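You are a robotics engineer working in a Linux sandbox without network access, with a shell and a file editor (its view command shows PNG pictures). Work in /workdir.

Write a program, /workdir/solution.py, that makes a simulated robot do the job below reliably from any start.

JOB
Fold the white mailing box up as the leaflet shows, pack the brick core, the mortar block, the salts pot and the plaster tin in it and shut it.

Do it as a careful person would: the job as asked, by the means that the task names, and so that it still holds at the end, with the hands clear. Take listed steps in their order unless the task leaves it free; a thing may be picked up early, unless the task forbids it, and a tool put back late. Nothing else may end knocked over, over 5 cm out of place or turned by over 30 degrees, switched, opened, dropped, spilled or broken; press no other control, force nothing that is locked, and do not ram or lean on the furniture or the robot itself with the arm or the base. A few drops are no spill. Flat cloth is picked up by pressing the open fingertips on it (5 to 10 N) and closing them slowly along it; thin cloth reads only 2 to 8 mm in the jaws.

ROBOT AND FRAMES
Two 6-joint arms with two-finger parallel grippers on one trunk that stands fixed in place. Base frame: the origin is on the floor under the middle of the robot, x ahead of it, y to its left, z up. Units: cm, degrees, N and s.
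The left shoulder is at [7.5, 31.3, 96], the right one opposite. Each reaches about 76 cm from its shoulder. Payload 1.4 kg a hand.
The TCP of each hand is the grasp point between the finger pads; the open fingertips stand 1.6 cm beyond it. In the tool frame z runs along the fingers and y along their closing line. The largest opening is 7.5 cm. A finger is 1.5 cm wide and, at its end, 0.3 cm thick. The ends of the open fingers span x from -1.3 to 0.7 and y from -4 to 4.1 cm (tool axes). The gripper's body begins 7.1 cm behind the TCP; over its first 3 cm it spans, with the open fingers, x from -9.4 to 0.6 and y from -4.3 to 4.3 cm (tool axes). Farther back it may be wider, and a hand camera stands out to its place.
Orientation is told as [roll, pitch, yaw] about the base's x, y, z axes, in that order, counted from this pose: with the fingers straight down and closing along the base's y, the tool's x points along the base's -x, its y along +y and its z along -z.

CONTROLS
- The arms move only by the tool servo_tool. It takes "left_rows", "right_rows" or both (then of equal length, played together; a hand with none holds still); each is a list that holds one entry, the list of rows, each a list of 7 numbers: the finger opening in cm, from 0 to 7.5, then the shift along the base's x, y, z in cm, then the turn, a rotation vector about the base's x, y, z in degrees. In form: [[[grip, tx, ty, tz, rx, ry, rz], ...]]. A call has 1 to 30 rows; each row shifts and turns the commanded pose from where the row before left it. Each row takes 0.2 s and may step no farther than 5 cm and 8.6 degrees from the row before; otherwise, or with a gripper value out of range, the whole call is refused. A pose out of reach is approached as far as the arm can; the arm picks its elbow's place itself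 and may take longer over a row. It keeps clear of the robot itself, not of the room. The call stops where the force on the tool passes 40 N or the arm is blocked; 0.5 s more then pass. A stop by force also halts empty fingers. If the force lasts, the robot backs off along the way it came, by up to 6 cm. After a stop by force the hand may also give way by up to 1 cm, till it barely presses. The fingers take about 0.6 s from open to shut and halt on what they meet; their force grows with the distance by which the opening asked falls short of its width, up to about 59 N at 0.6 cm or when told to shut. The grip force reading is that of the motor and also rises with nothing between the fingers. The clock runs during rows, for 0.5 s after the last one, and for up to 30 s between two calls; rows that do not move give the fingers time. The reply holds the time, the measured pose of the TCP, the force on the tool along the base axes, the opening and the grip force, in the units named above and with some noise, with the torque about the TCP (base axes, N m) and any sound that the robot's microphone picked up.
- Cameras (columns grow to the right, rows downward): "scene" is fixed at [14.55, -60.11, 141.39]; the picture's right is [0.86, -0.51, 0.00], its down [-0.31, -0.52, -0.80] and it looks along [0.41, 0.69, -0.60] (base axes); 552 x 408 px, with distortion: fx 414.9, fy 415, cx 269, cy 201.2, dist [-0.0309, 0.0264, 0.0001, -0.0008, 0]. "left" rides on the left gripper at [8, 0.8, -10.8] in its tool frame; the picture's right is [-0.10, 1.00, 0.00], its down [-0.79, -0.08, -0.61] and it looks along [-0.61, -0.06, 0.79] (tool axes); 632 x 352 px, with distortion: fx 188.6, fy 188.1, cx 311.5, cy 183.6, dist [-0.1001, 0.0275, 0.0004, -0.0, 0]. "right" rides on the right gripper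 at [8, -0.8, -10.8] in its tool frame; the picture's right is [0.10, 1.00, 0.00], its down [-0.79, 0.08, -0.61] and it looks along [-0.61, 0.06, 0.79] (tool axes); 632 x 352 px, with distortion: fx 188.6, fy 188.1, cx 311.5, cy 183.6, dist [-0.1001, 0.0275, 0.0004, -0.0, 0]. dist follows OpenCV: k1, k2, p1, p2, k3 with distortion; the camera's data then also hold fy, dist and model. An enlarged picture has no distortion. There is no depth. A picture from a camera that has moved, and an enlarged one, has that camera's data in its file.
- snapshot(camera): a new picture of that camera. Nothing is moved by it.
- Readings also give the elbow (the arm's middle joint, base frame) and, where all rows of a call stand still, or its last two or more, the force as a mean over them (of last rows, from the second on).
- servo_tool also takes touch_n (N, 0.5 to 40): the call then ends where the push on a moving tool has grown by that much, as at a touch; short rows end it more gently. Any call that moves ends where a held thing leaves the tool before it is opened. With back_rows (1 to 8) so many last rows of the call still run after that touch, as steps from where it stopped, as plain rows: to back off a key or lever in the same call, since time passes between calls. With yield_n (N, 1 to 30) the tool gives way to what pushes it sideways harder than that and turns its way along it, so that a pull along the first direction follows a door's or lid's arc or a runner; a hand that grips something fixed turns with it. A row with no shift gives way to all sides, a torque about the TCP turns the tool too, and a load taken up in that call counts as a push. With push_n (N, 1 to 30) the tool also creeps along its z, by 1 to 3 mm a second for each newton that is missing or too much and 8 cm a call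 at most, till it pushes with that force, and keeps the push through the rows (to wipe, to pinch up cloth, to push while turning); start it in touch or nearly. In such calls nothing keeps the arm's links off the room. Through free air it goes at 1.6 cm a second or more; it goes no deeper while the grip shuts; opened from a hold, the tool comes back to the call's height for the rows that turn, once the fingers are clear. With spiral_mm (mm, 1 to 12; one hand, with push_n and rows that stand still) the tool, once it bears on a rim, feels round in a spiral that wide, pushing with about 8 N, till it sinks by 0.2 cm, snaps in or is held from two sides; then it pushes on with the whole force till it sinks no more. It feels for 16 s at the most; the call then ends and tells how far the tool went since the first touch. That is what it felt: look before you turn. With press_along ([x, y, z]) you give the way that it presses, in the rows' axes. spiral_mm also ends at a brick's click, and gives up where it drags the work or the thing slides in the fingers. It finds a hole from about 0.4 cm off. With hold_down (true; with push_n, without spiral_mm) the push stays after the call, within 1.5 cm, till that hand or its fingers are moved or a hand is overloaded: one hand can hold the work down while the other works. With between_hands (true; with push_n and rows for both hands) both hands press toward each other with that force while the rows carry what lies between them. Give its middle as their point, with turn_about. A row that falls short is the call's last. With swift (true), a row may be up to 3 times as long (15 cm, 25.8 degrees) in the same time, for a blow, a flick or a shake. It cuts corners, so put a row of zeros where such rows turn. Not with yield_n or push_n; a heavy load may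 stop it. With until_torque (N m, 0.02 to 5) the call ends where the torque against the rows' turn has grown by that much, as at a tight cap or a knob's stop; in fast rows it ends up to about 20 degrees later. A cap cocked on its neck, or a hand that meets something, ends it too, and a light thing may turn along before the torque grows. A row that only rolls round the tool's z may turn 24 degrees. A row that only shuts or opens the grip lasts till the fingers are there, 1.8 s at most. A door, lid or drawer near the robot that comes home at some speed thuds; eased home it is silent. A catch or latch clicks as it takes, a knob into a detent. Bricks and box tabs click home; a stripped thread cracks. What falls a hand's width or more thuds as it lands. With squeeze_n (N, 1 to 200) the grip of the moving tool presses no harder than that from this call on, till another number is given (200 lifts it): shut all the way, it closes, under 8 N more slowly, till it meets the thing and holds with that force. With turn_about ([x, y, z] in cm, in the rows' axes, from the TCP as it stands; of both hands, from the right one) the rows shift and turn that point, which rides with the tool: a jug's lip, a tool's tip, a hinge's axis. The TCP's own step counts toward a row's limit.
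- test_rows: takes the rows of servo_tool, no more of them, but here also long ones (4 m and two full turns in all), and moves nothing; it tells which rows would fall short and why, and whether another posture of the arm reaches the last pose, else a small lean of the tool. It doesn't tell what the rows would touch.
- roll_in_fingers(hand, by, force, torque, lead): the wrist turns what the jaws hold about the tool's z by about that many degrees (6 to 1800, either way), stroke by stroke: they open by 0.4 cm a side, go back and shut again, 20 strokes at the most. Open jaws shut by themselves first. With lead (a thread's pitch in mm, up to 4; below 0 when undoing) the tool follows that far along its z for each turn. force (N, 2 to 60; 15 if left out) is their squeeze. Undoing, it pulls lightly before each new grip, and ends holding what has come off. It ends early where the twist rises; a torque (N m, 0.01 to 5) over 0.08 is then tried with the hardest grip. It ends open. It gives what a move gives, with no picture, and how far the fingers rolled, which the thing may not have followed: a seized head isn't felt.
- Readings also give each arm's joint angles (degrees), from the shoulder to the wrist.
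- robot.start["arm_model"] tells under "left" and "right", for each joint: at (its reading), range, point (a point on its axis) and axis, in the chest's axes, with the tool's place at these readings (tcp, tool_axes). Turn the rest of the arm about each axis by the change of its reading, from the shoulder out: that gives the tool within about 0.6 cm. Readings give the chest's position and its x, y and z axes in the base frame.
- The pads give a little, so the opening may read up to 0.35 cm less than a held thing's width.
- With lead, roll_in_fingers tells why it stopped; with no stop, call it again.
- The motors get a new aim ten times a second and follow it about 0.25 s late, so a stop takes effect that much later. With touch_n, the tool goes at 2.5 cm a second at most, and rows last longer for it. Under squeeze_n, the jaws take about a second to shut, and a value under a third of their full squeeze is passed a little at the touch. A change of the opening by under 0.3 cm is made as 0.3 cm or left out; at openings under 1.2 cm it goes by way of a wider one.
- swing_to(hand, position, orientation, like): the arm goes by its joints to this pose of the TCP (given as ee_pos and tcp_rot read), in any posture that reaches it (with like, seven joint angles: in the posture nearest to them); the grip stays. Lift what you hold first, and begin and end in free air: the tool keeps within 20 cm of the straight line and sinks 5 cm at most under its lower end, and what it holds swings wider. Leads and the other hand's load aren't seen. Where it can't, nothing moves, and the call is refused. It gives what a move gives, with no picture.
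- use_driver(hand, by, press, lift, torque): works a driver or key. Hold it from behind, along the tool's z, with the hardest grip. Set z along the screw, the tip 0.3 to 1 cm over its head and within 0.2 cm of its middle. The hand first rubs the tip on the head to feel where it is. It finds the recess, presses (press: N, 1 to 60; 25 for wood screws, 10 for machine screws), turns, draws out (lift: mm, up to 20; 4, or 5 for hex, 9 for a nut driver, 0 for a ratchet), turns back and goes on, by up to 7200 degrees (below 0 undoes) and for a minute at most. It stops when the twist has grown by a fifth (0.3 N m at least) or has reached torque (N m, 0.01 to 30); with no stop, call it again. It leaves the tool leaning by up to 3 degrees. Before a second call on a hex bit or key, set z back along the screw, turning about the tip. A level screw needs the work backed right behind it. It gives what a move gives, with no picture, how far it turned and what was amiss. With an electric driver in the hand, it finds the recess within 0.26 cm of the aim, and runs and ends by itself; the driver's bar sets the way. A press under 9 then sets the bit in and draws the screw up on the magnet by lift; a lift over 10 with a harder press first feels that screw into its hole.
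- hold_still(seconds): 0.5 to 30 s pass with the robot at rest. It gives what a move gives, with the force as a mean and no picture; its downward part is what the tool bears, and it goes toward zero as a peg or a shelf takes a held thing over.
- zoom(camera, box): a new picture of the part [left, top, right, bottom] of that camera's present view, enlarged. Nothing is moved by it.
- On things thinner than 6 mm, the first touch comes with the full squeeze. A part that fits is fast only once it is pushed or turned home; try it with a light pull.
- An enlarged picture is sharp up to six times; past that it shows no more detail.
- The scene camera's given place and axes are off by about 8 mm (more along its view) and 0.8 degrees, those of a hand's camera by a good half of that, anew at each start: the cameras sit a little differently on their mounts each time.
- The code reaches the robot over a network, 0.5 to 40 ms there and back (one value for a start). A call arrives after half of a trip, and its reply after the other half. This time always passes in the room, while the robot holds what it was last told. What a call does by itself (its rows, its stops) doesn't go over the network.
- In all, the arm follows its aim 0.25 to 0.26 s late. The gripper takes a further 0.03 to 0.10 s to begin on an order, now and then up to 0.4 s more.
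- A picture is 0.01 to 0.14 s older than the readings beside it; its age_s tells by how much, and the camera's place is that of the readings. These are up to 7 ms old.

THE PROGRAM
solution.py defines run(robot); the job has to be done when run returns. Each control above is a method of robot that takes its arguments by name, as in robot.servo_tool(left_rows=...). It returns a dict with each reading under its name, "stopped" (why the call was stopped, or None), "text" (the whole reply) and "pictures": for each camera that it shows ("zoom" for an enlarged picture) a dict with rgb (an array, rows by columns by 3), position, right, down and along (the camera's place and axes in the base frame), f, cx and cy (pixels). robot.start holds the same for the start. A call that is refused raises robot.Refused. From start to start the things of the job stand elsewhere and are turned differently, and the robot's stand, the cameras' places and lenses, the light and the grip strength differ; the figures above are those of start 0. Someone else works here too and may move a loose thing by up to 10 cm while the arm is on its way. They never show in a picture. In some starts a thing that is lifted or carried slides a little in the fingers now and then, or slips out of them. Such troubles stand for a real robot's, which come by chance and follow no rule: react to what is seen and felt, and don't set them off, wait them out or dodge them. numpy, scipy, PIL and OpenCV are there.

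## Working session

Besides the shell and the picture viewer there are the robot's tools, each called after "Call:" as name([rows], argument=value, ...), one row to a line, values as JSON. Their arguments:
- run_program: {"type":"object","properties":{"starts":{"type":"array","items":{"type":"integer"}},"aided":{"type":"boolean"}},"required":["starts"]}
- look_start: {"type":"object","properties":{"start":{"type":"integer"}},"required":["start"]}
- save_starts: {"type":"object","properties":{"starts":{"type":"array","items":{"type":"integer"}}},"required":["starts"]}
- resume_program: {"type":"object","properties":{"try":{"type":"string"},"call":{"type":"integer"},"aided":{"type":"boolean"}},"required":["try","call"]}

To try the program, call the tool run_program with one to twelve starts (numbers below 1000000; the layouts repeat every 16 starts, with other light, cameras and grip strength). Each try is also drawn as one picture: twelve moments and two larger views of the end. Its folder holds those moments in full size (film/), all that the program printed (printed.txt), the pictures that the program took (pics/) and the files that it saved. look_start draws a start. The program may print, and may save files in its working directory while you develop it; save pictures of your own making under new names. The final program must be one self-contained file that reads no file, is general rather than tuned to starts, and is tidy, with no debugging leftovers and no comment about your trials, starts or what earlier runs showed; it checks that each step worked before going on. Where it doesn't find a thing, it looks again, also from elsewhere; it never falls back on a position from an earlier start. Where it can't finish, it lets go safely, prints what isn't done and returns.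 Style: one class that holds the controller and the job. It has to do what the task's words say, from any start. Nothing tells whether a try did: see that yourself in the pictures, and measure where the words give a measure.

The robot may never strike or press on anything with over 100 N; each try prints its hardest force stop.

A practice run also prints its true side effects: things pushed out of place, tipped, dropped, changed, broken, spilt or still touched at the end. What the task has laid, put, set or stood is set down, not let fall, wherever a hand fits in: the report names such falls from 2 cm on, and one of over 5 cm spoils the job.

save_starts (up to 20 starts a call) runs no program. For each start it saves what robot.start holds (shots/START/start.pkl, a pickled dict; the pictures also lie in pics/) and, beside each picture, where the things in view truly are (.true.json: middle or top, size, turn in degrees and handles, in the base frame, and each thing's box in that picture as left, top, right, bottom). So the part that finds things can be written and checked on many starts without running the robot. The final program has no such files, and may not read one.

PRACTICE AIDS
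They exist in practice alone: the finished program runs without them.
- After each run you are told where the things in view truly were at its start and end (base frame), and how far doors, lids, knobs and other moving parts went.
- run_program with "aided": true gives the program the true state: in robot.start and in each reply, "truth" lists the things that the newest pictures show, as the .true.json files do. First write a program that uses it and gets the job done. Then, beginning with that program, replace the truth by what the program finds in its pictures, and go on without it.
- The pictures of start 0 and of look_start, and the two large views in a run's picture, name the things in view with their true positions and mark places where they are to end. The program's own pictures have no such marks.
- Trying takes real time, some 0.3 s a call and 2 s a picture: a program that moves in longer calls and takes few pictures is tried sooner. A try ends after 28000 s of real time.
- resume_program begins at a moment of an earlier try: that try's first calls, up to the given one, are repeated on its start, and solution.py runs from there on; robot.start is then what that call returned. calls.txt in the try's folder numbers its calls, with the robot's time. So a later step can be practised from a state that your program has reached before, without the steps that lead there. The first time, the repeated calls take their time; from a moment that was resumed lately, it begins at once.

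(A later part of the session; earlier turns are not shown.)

View /tmp/chk080.png

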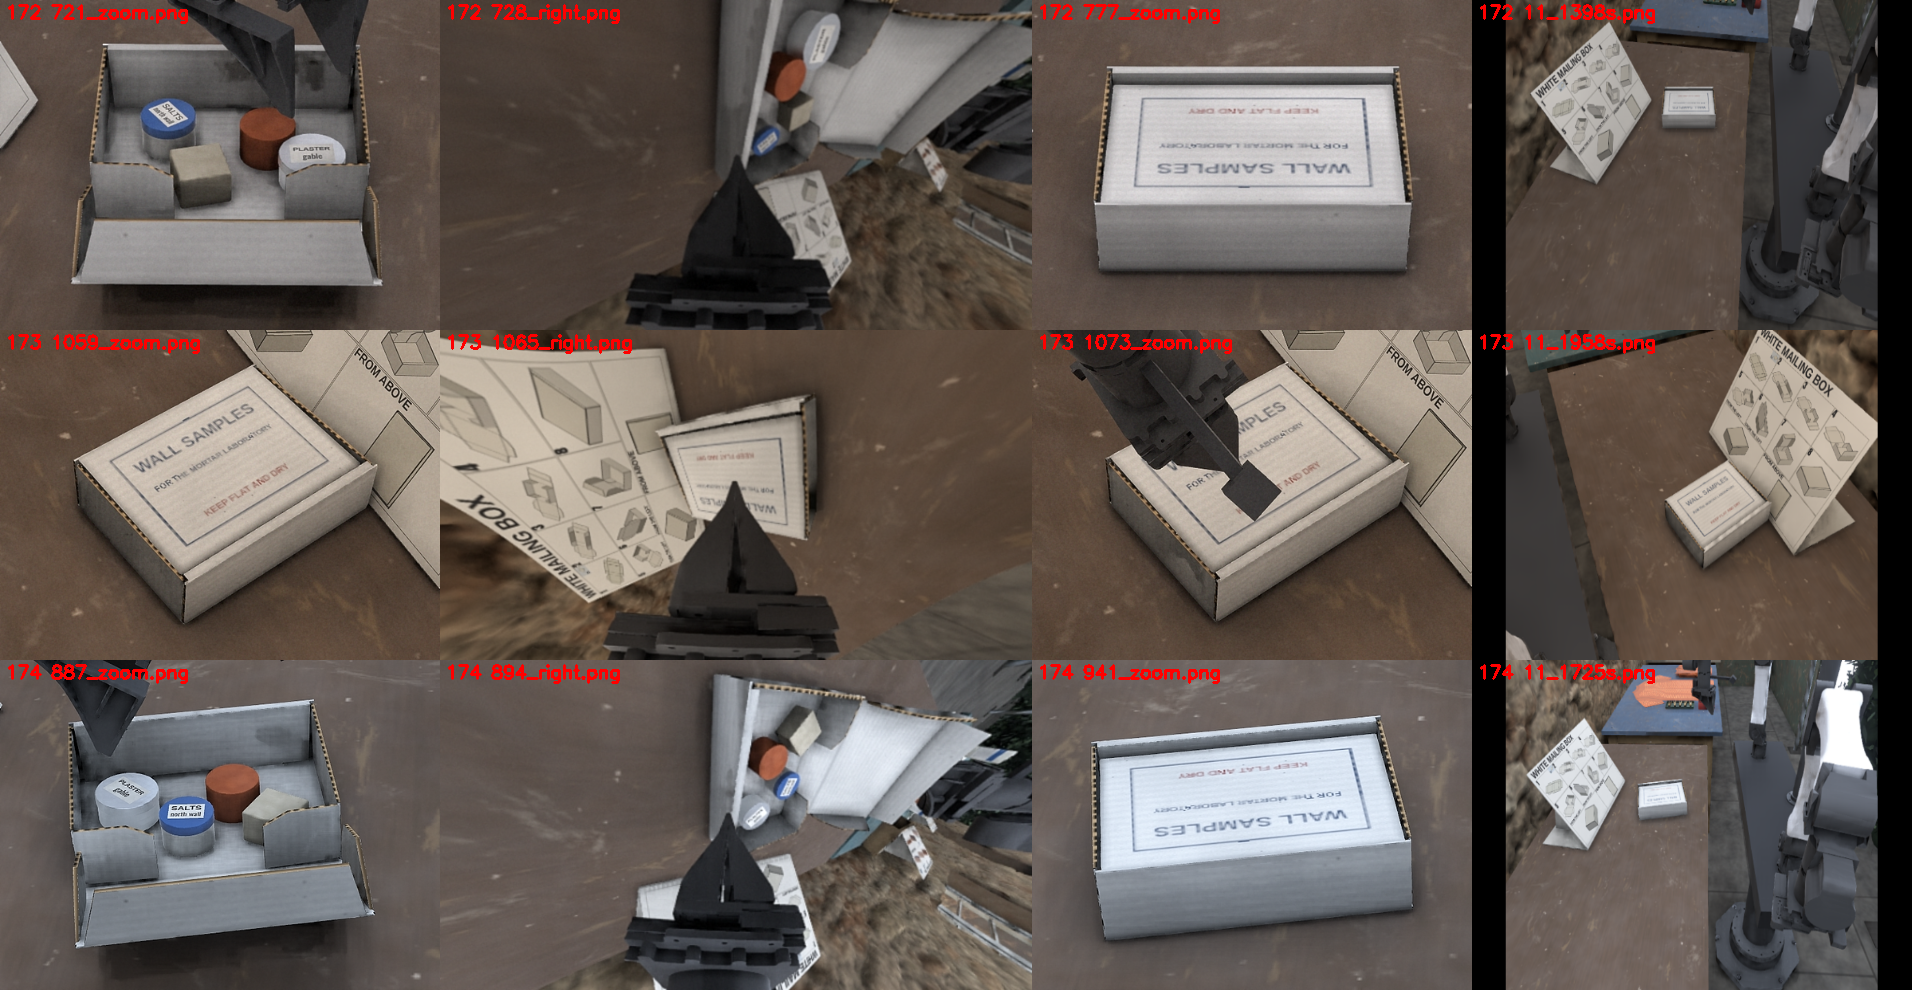

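View /tmp/tip175.png

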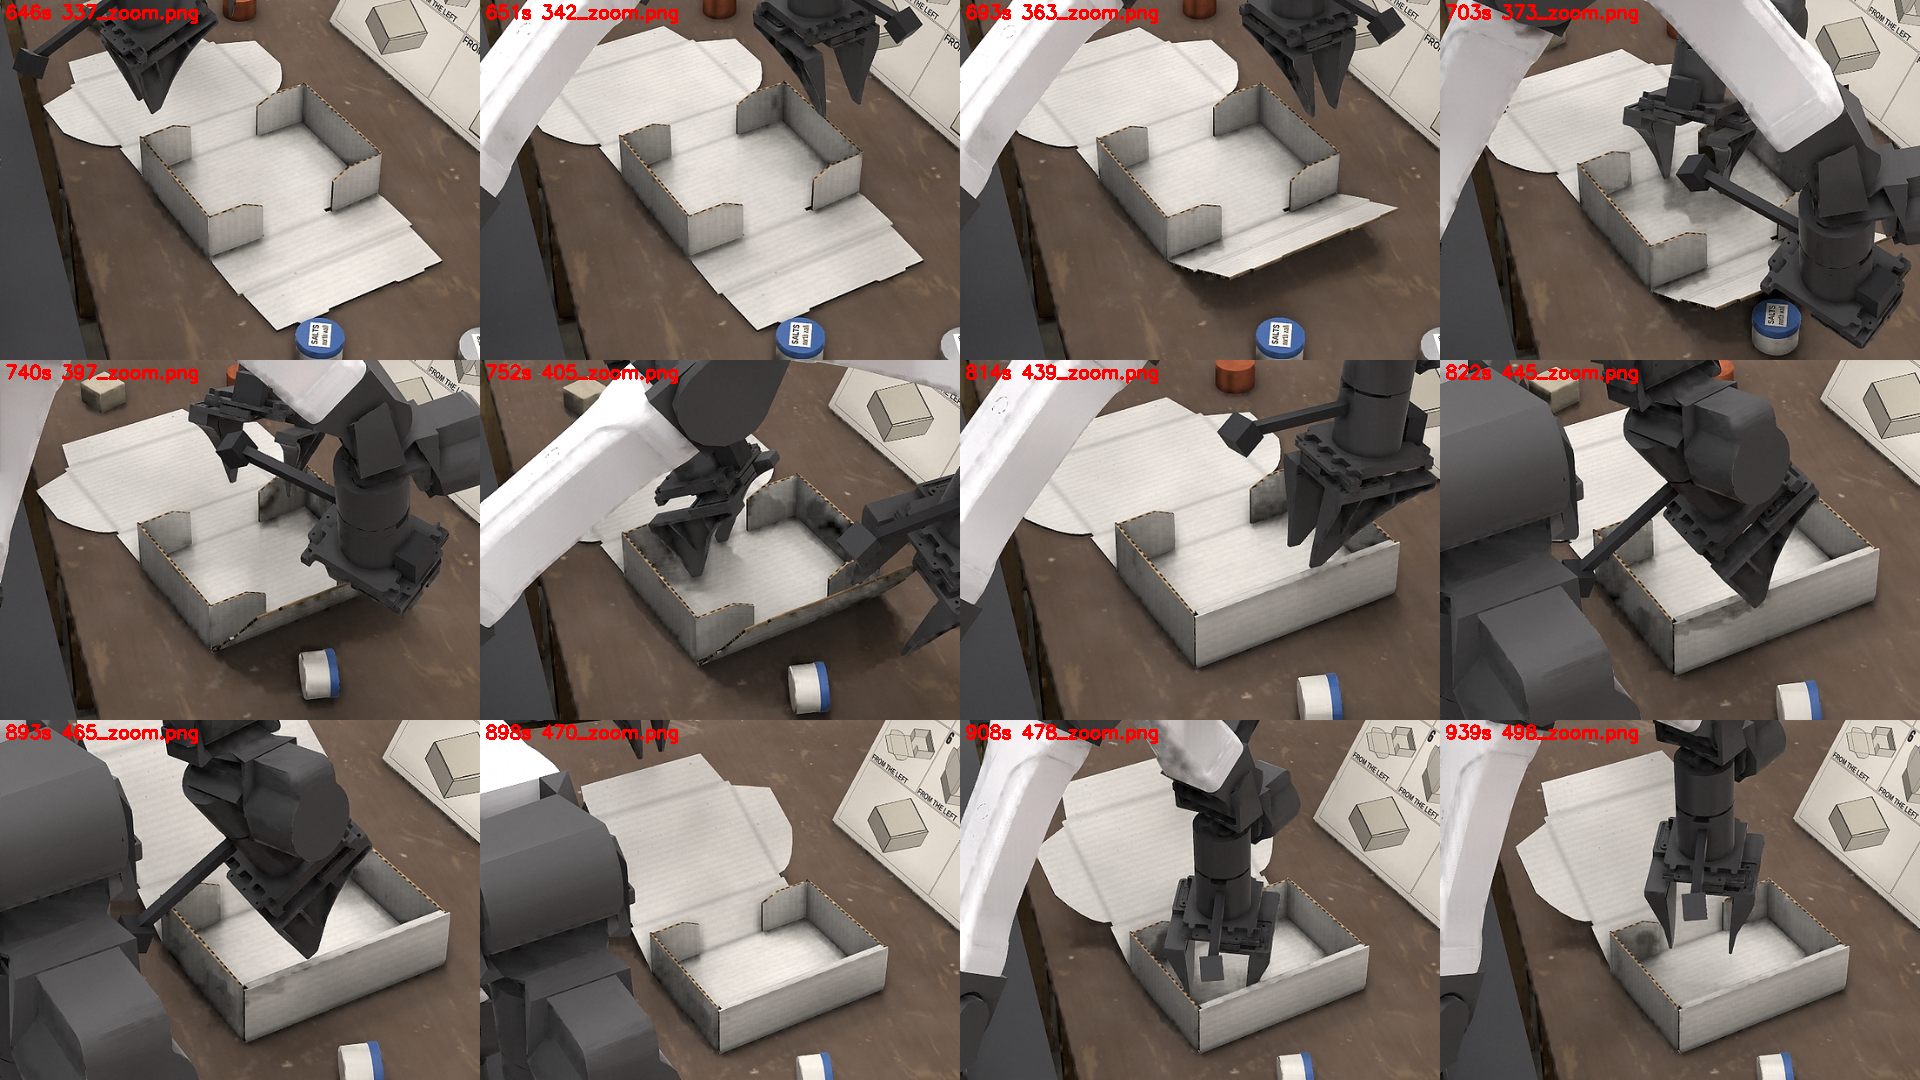

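```bash
cd /workdir; cat > /tmp/m.py <<'E'
import glob,cv2,numpy as np
key=lambda p:int(p.split('/')[-1].split('_')[0])
d='runs/080_start173'
z=sorted(glob.glob(d+'/pics/*_zoom.png'),key=key)
ims=[]
for p in z[-12:]:
    im=cv2.resize(cv2.imread(p),(480,360)); cv2.putText(im,p.split('/')[-1],(5,18),0,0.6,(0,0,255),2); ims.append(im)
cv2.imwrite('/tmp/chk173.png',np.vstack([np.hstack(ims[i:i+4]) for i in range(0,12,4)]))
E
python3 /tmp/m.py; cmp solution.py final_079.py && echo unchanged
```

```text
unchanged
```

View /tmp/chk173.png

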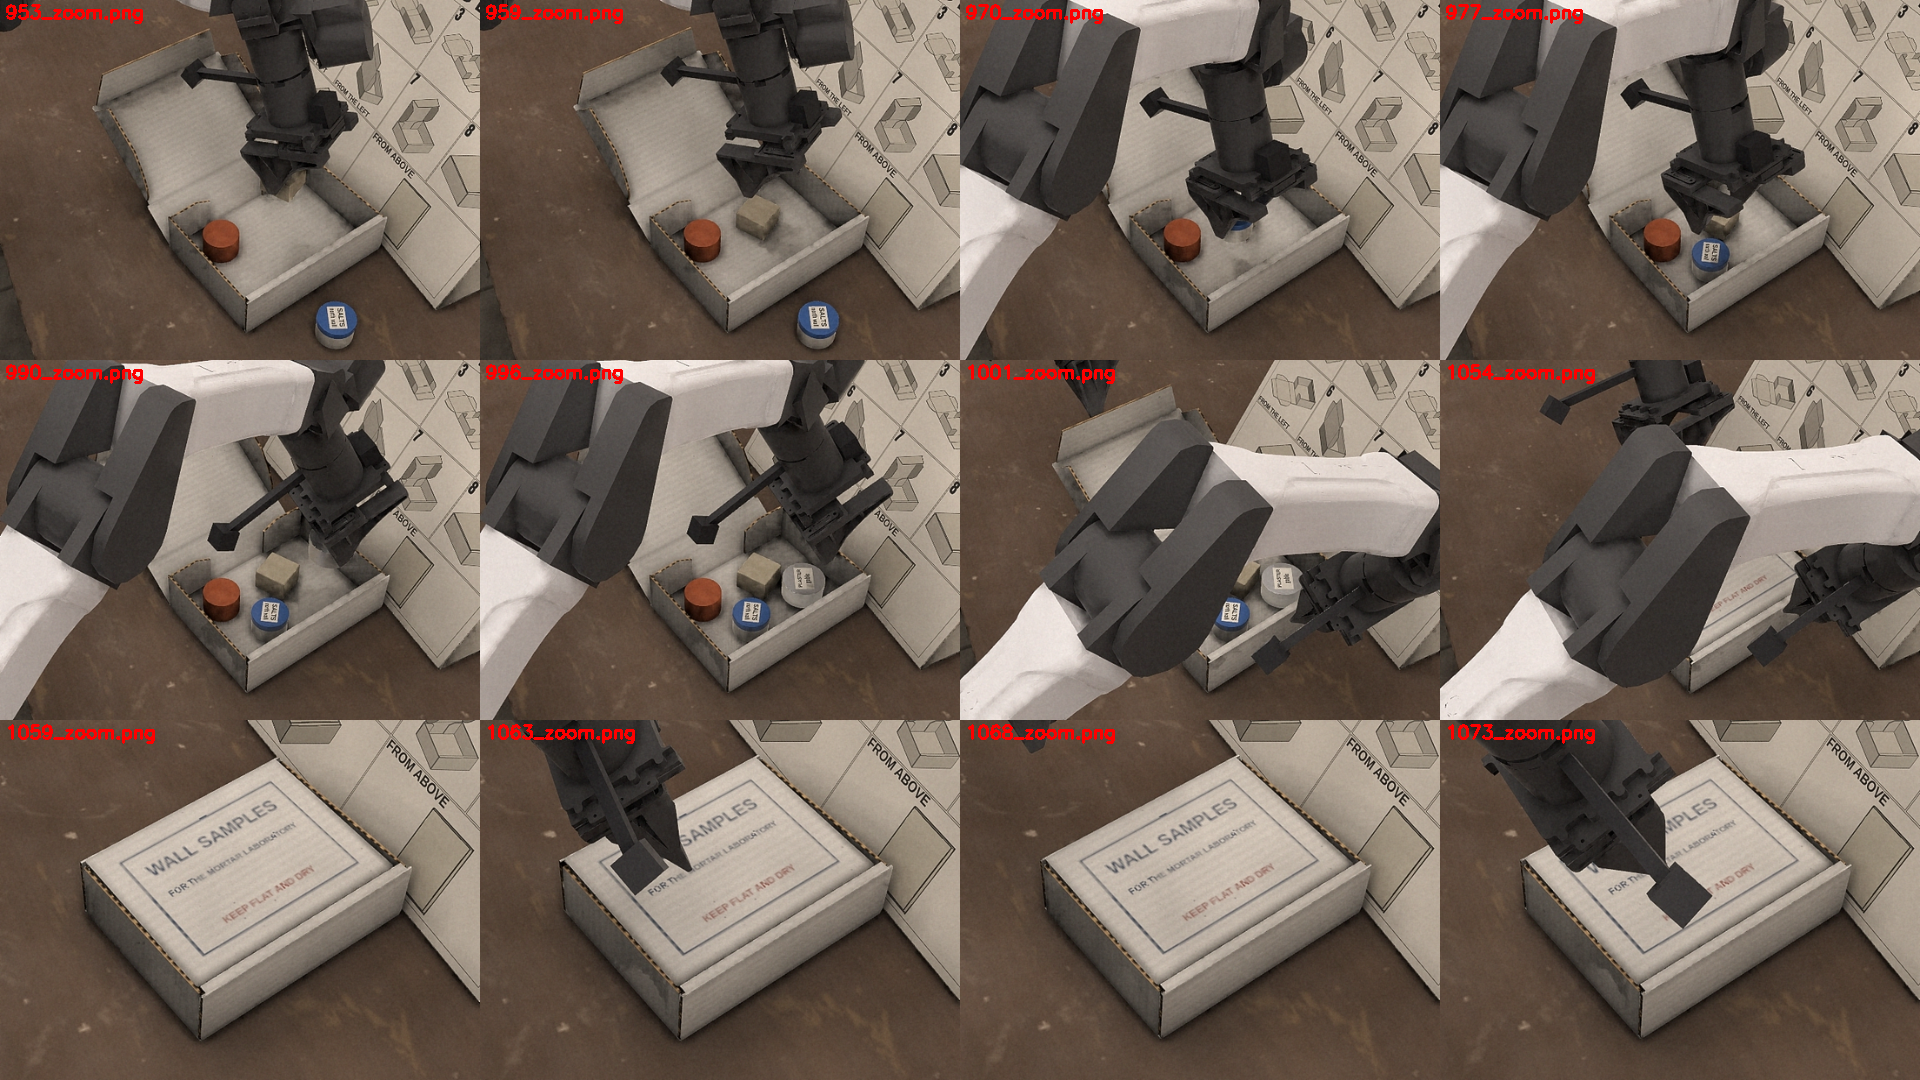

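View /workdir/runs/080_start173/film.png

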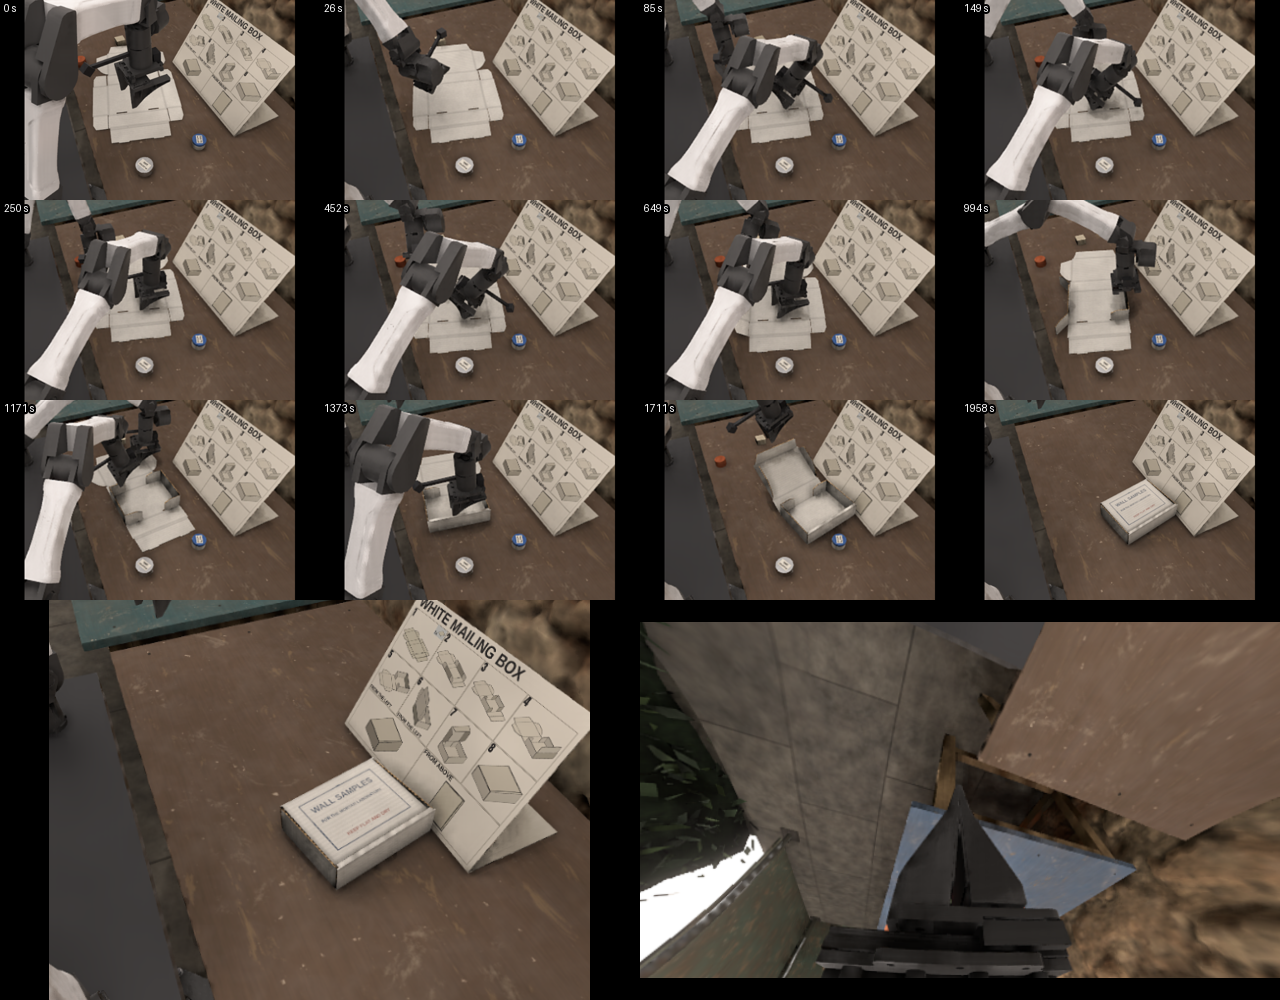

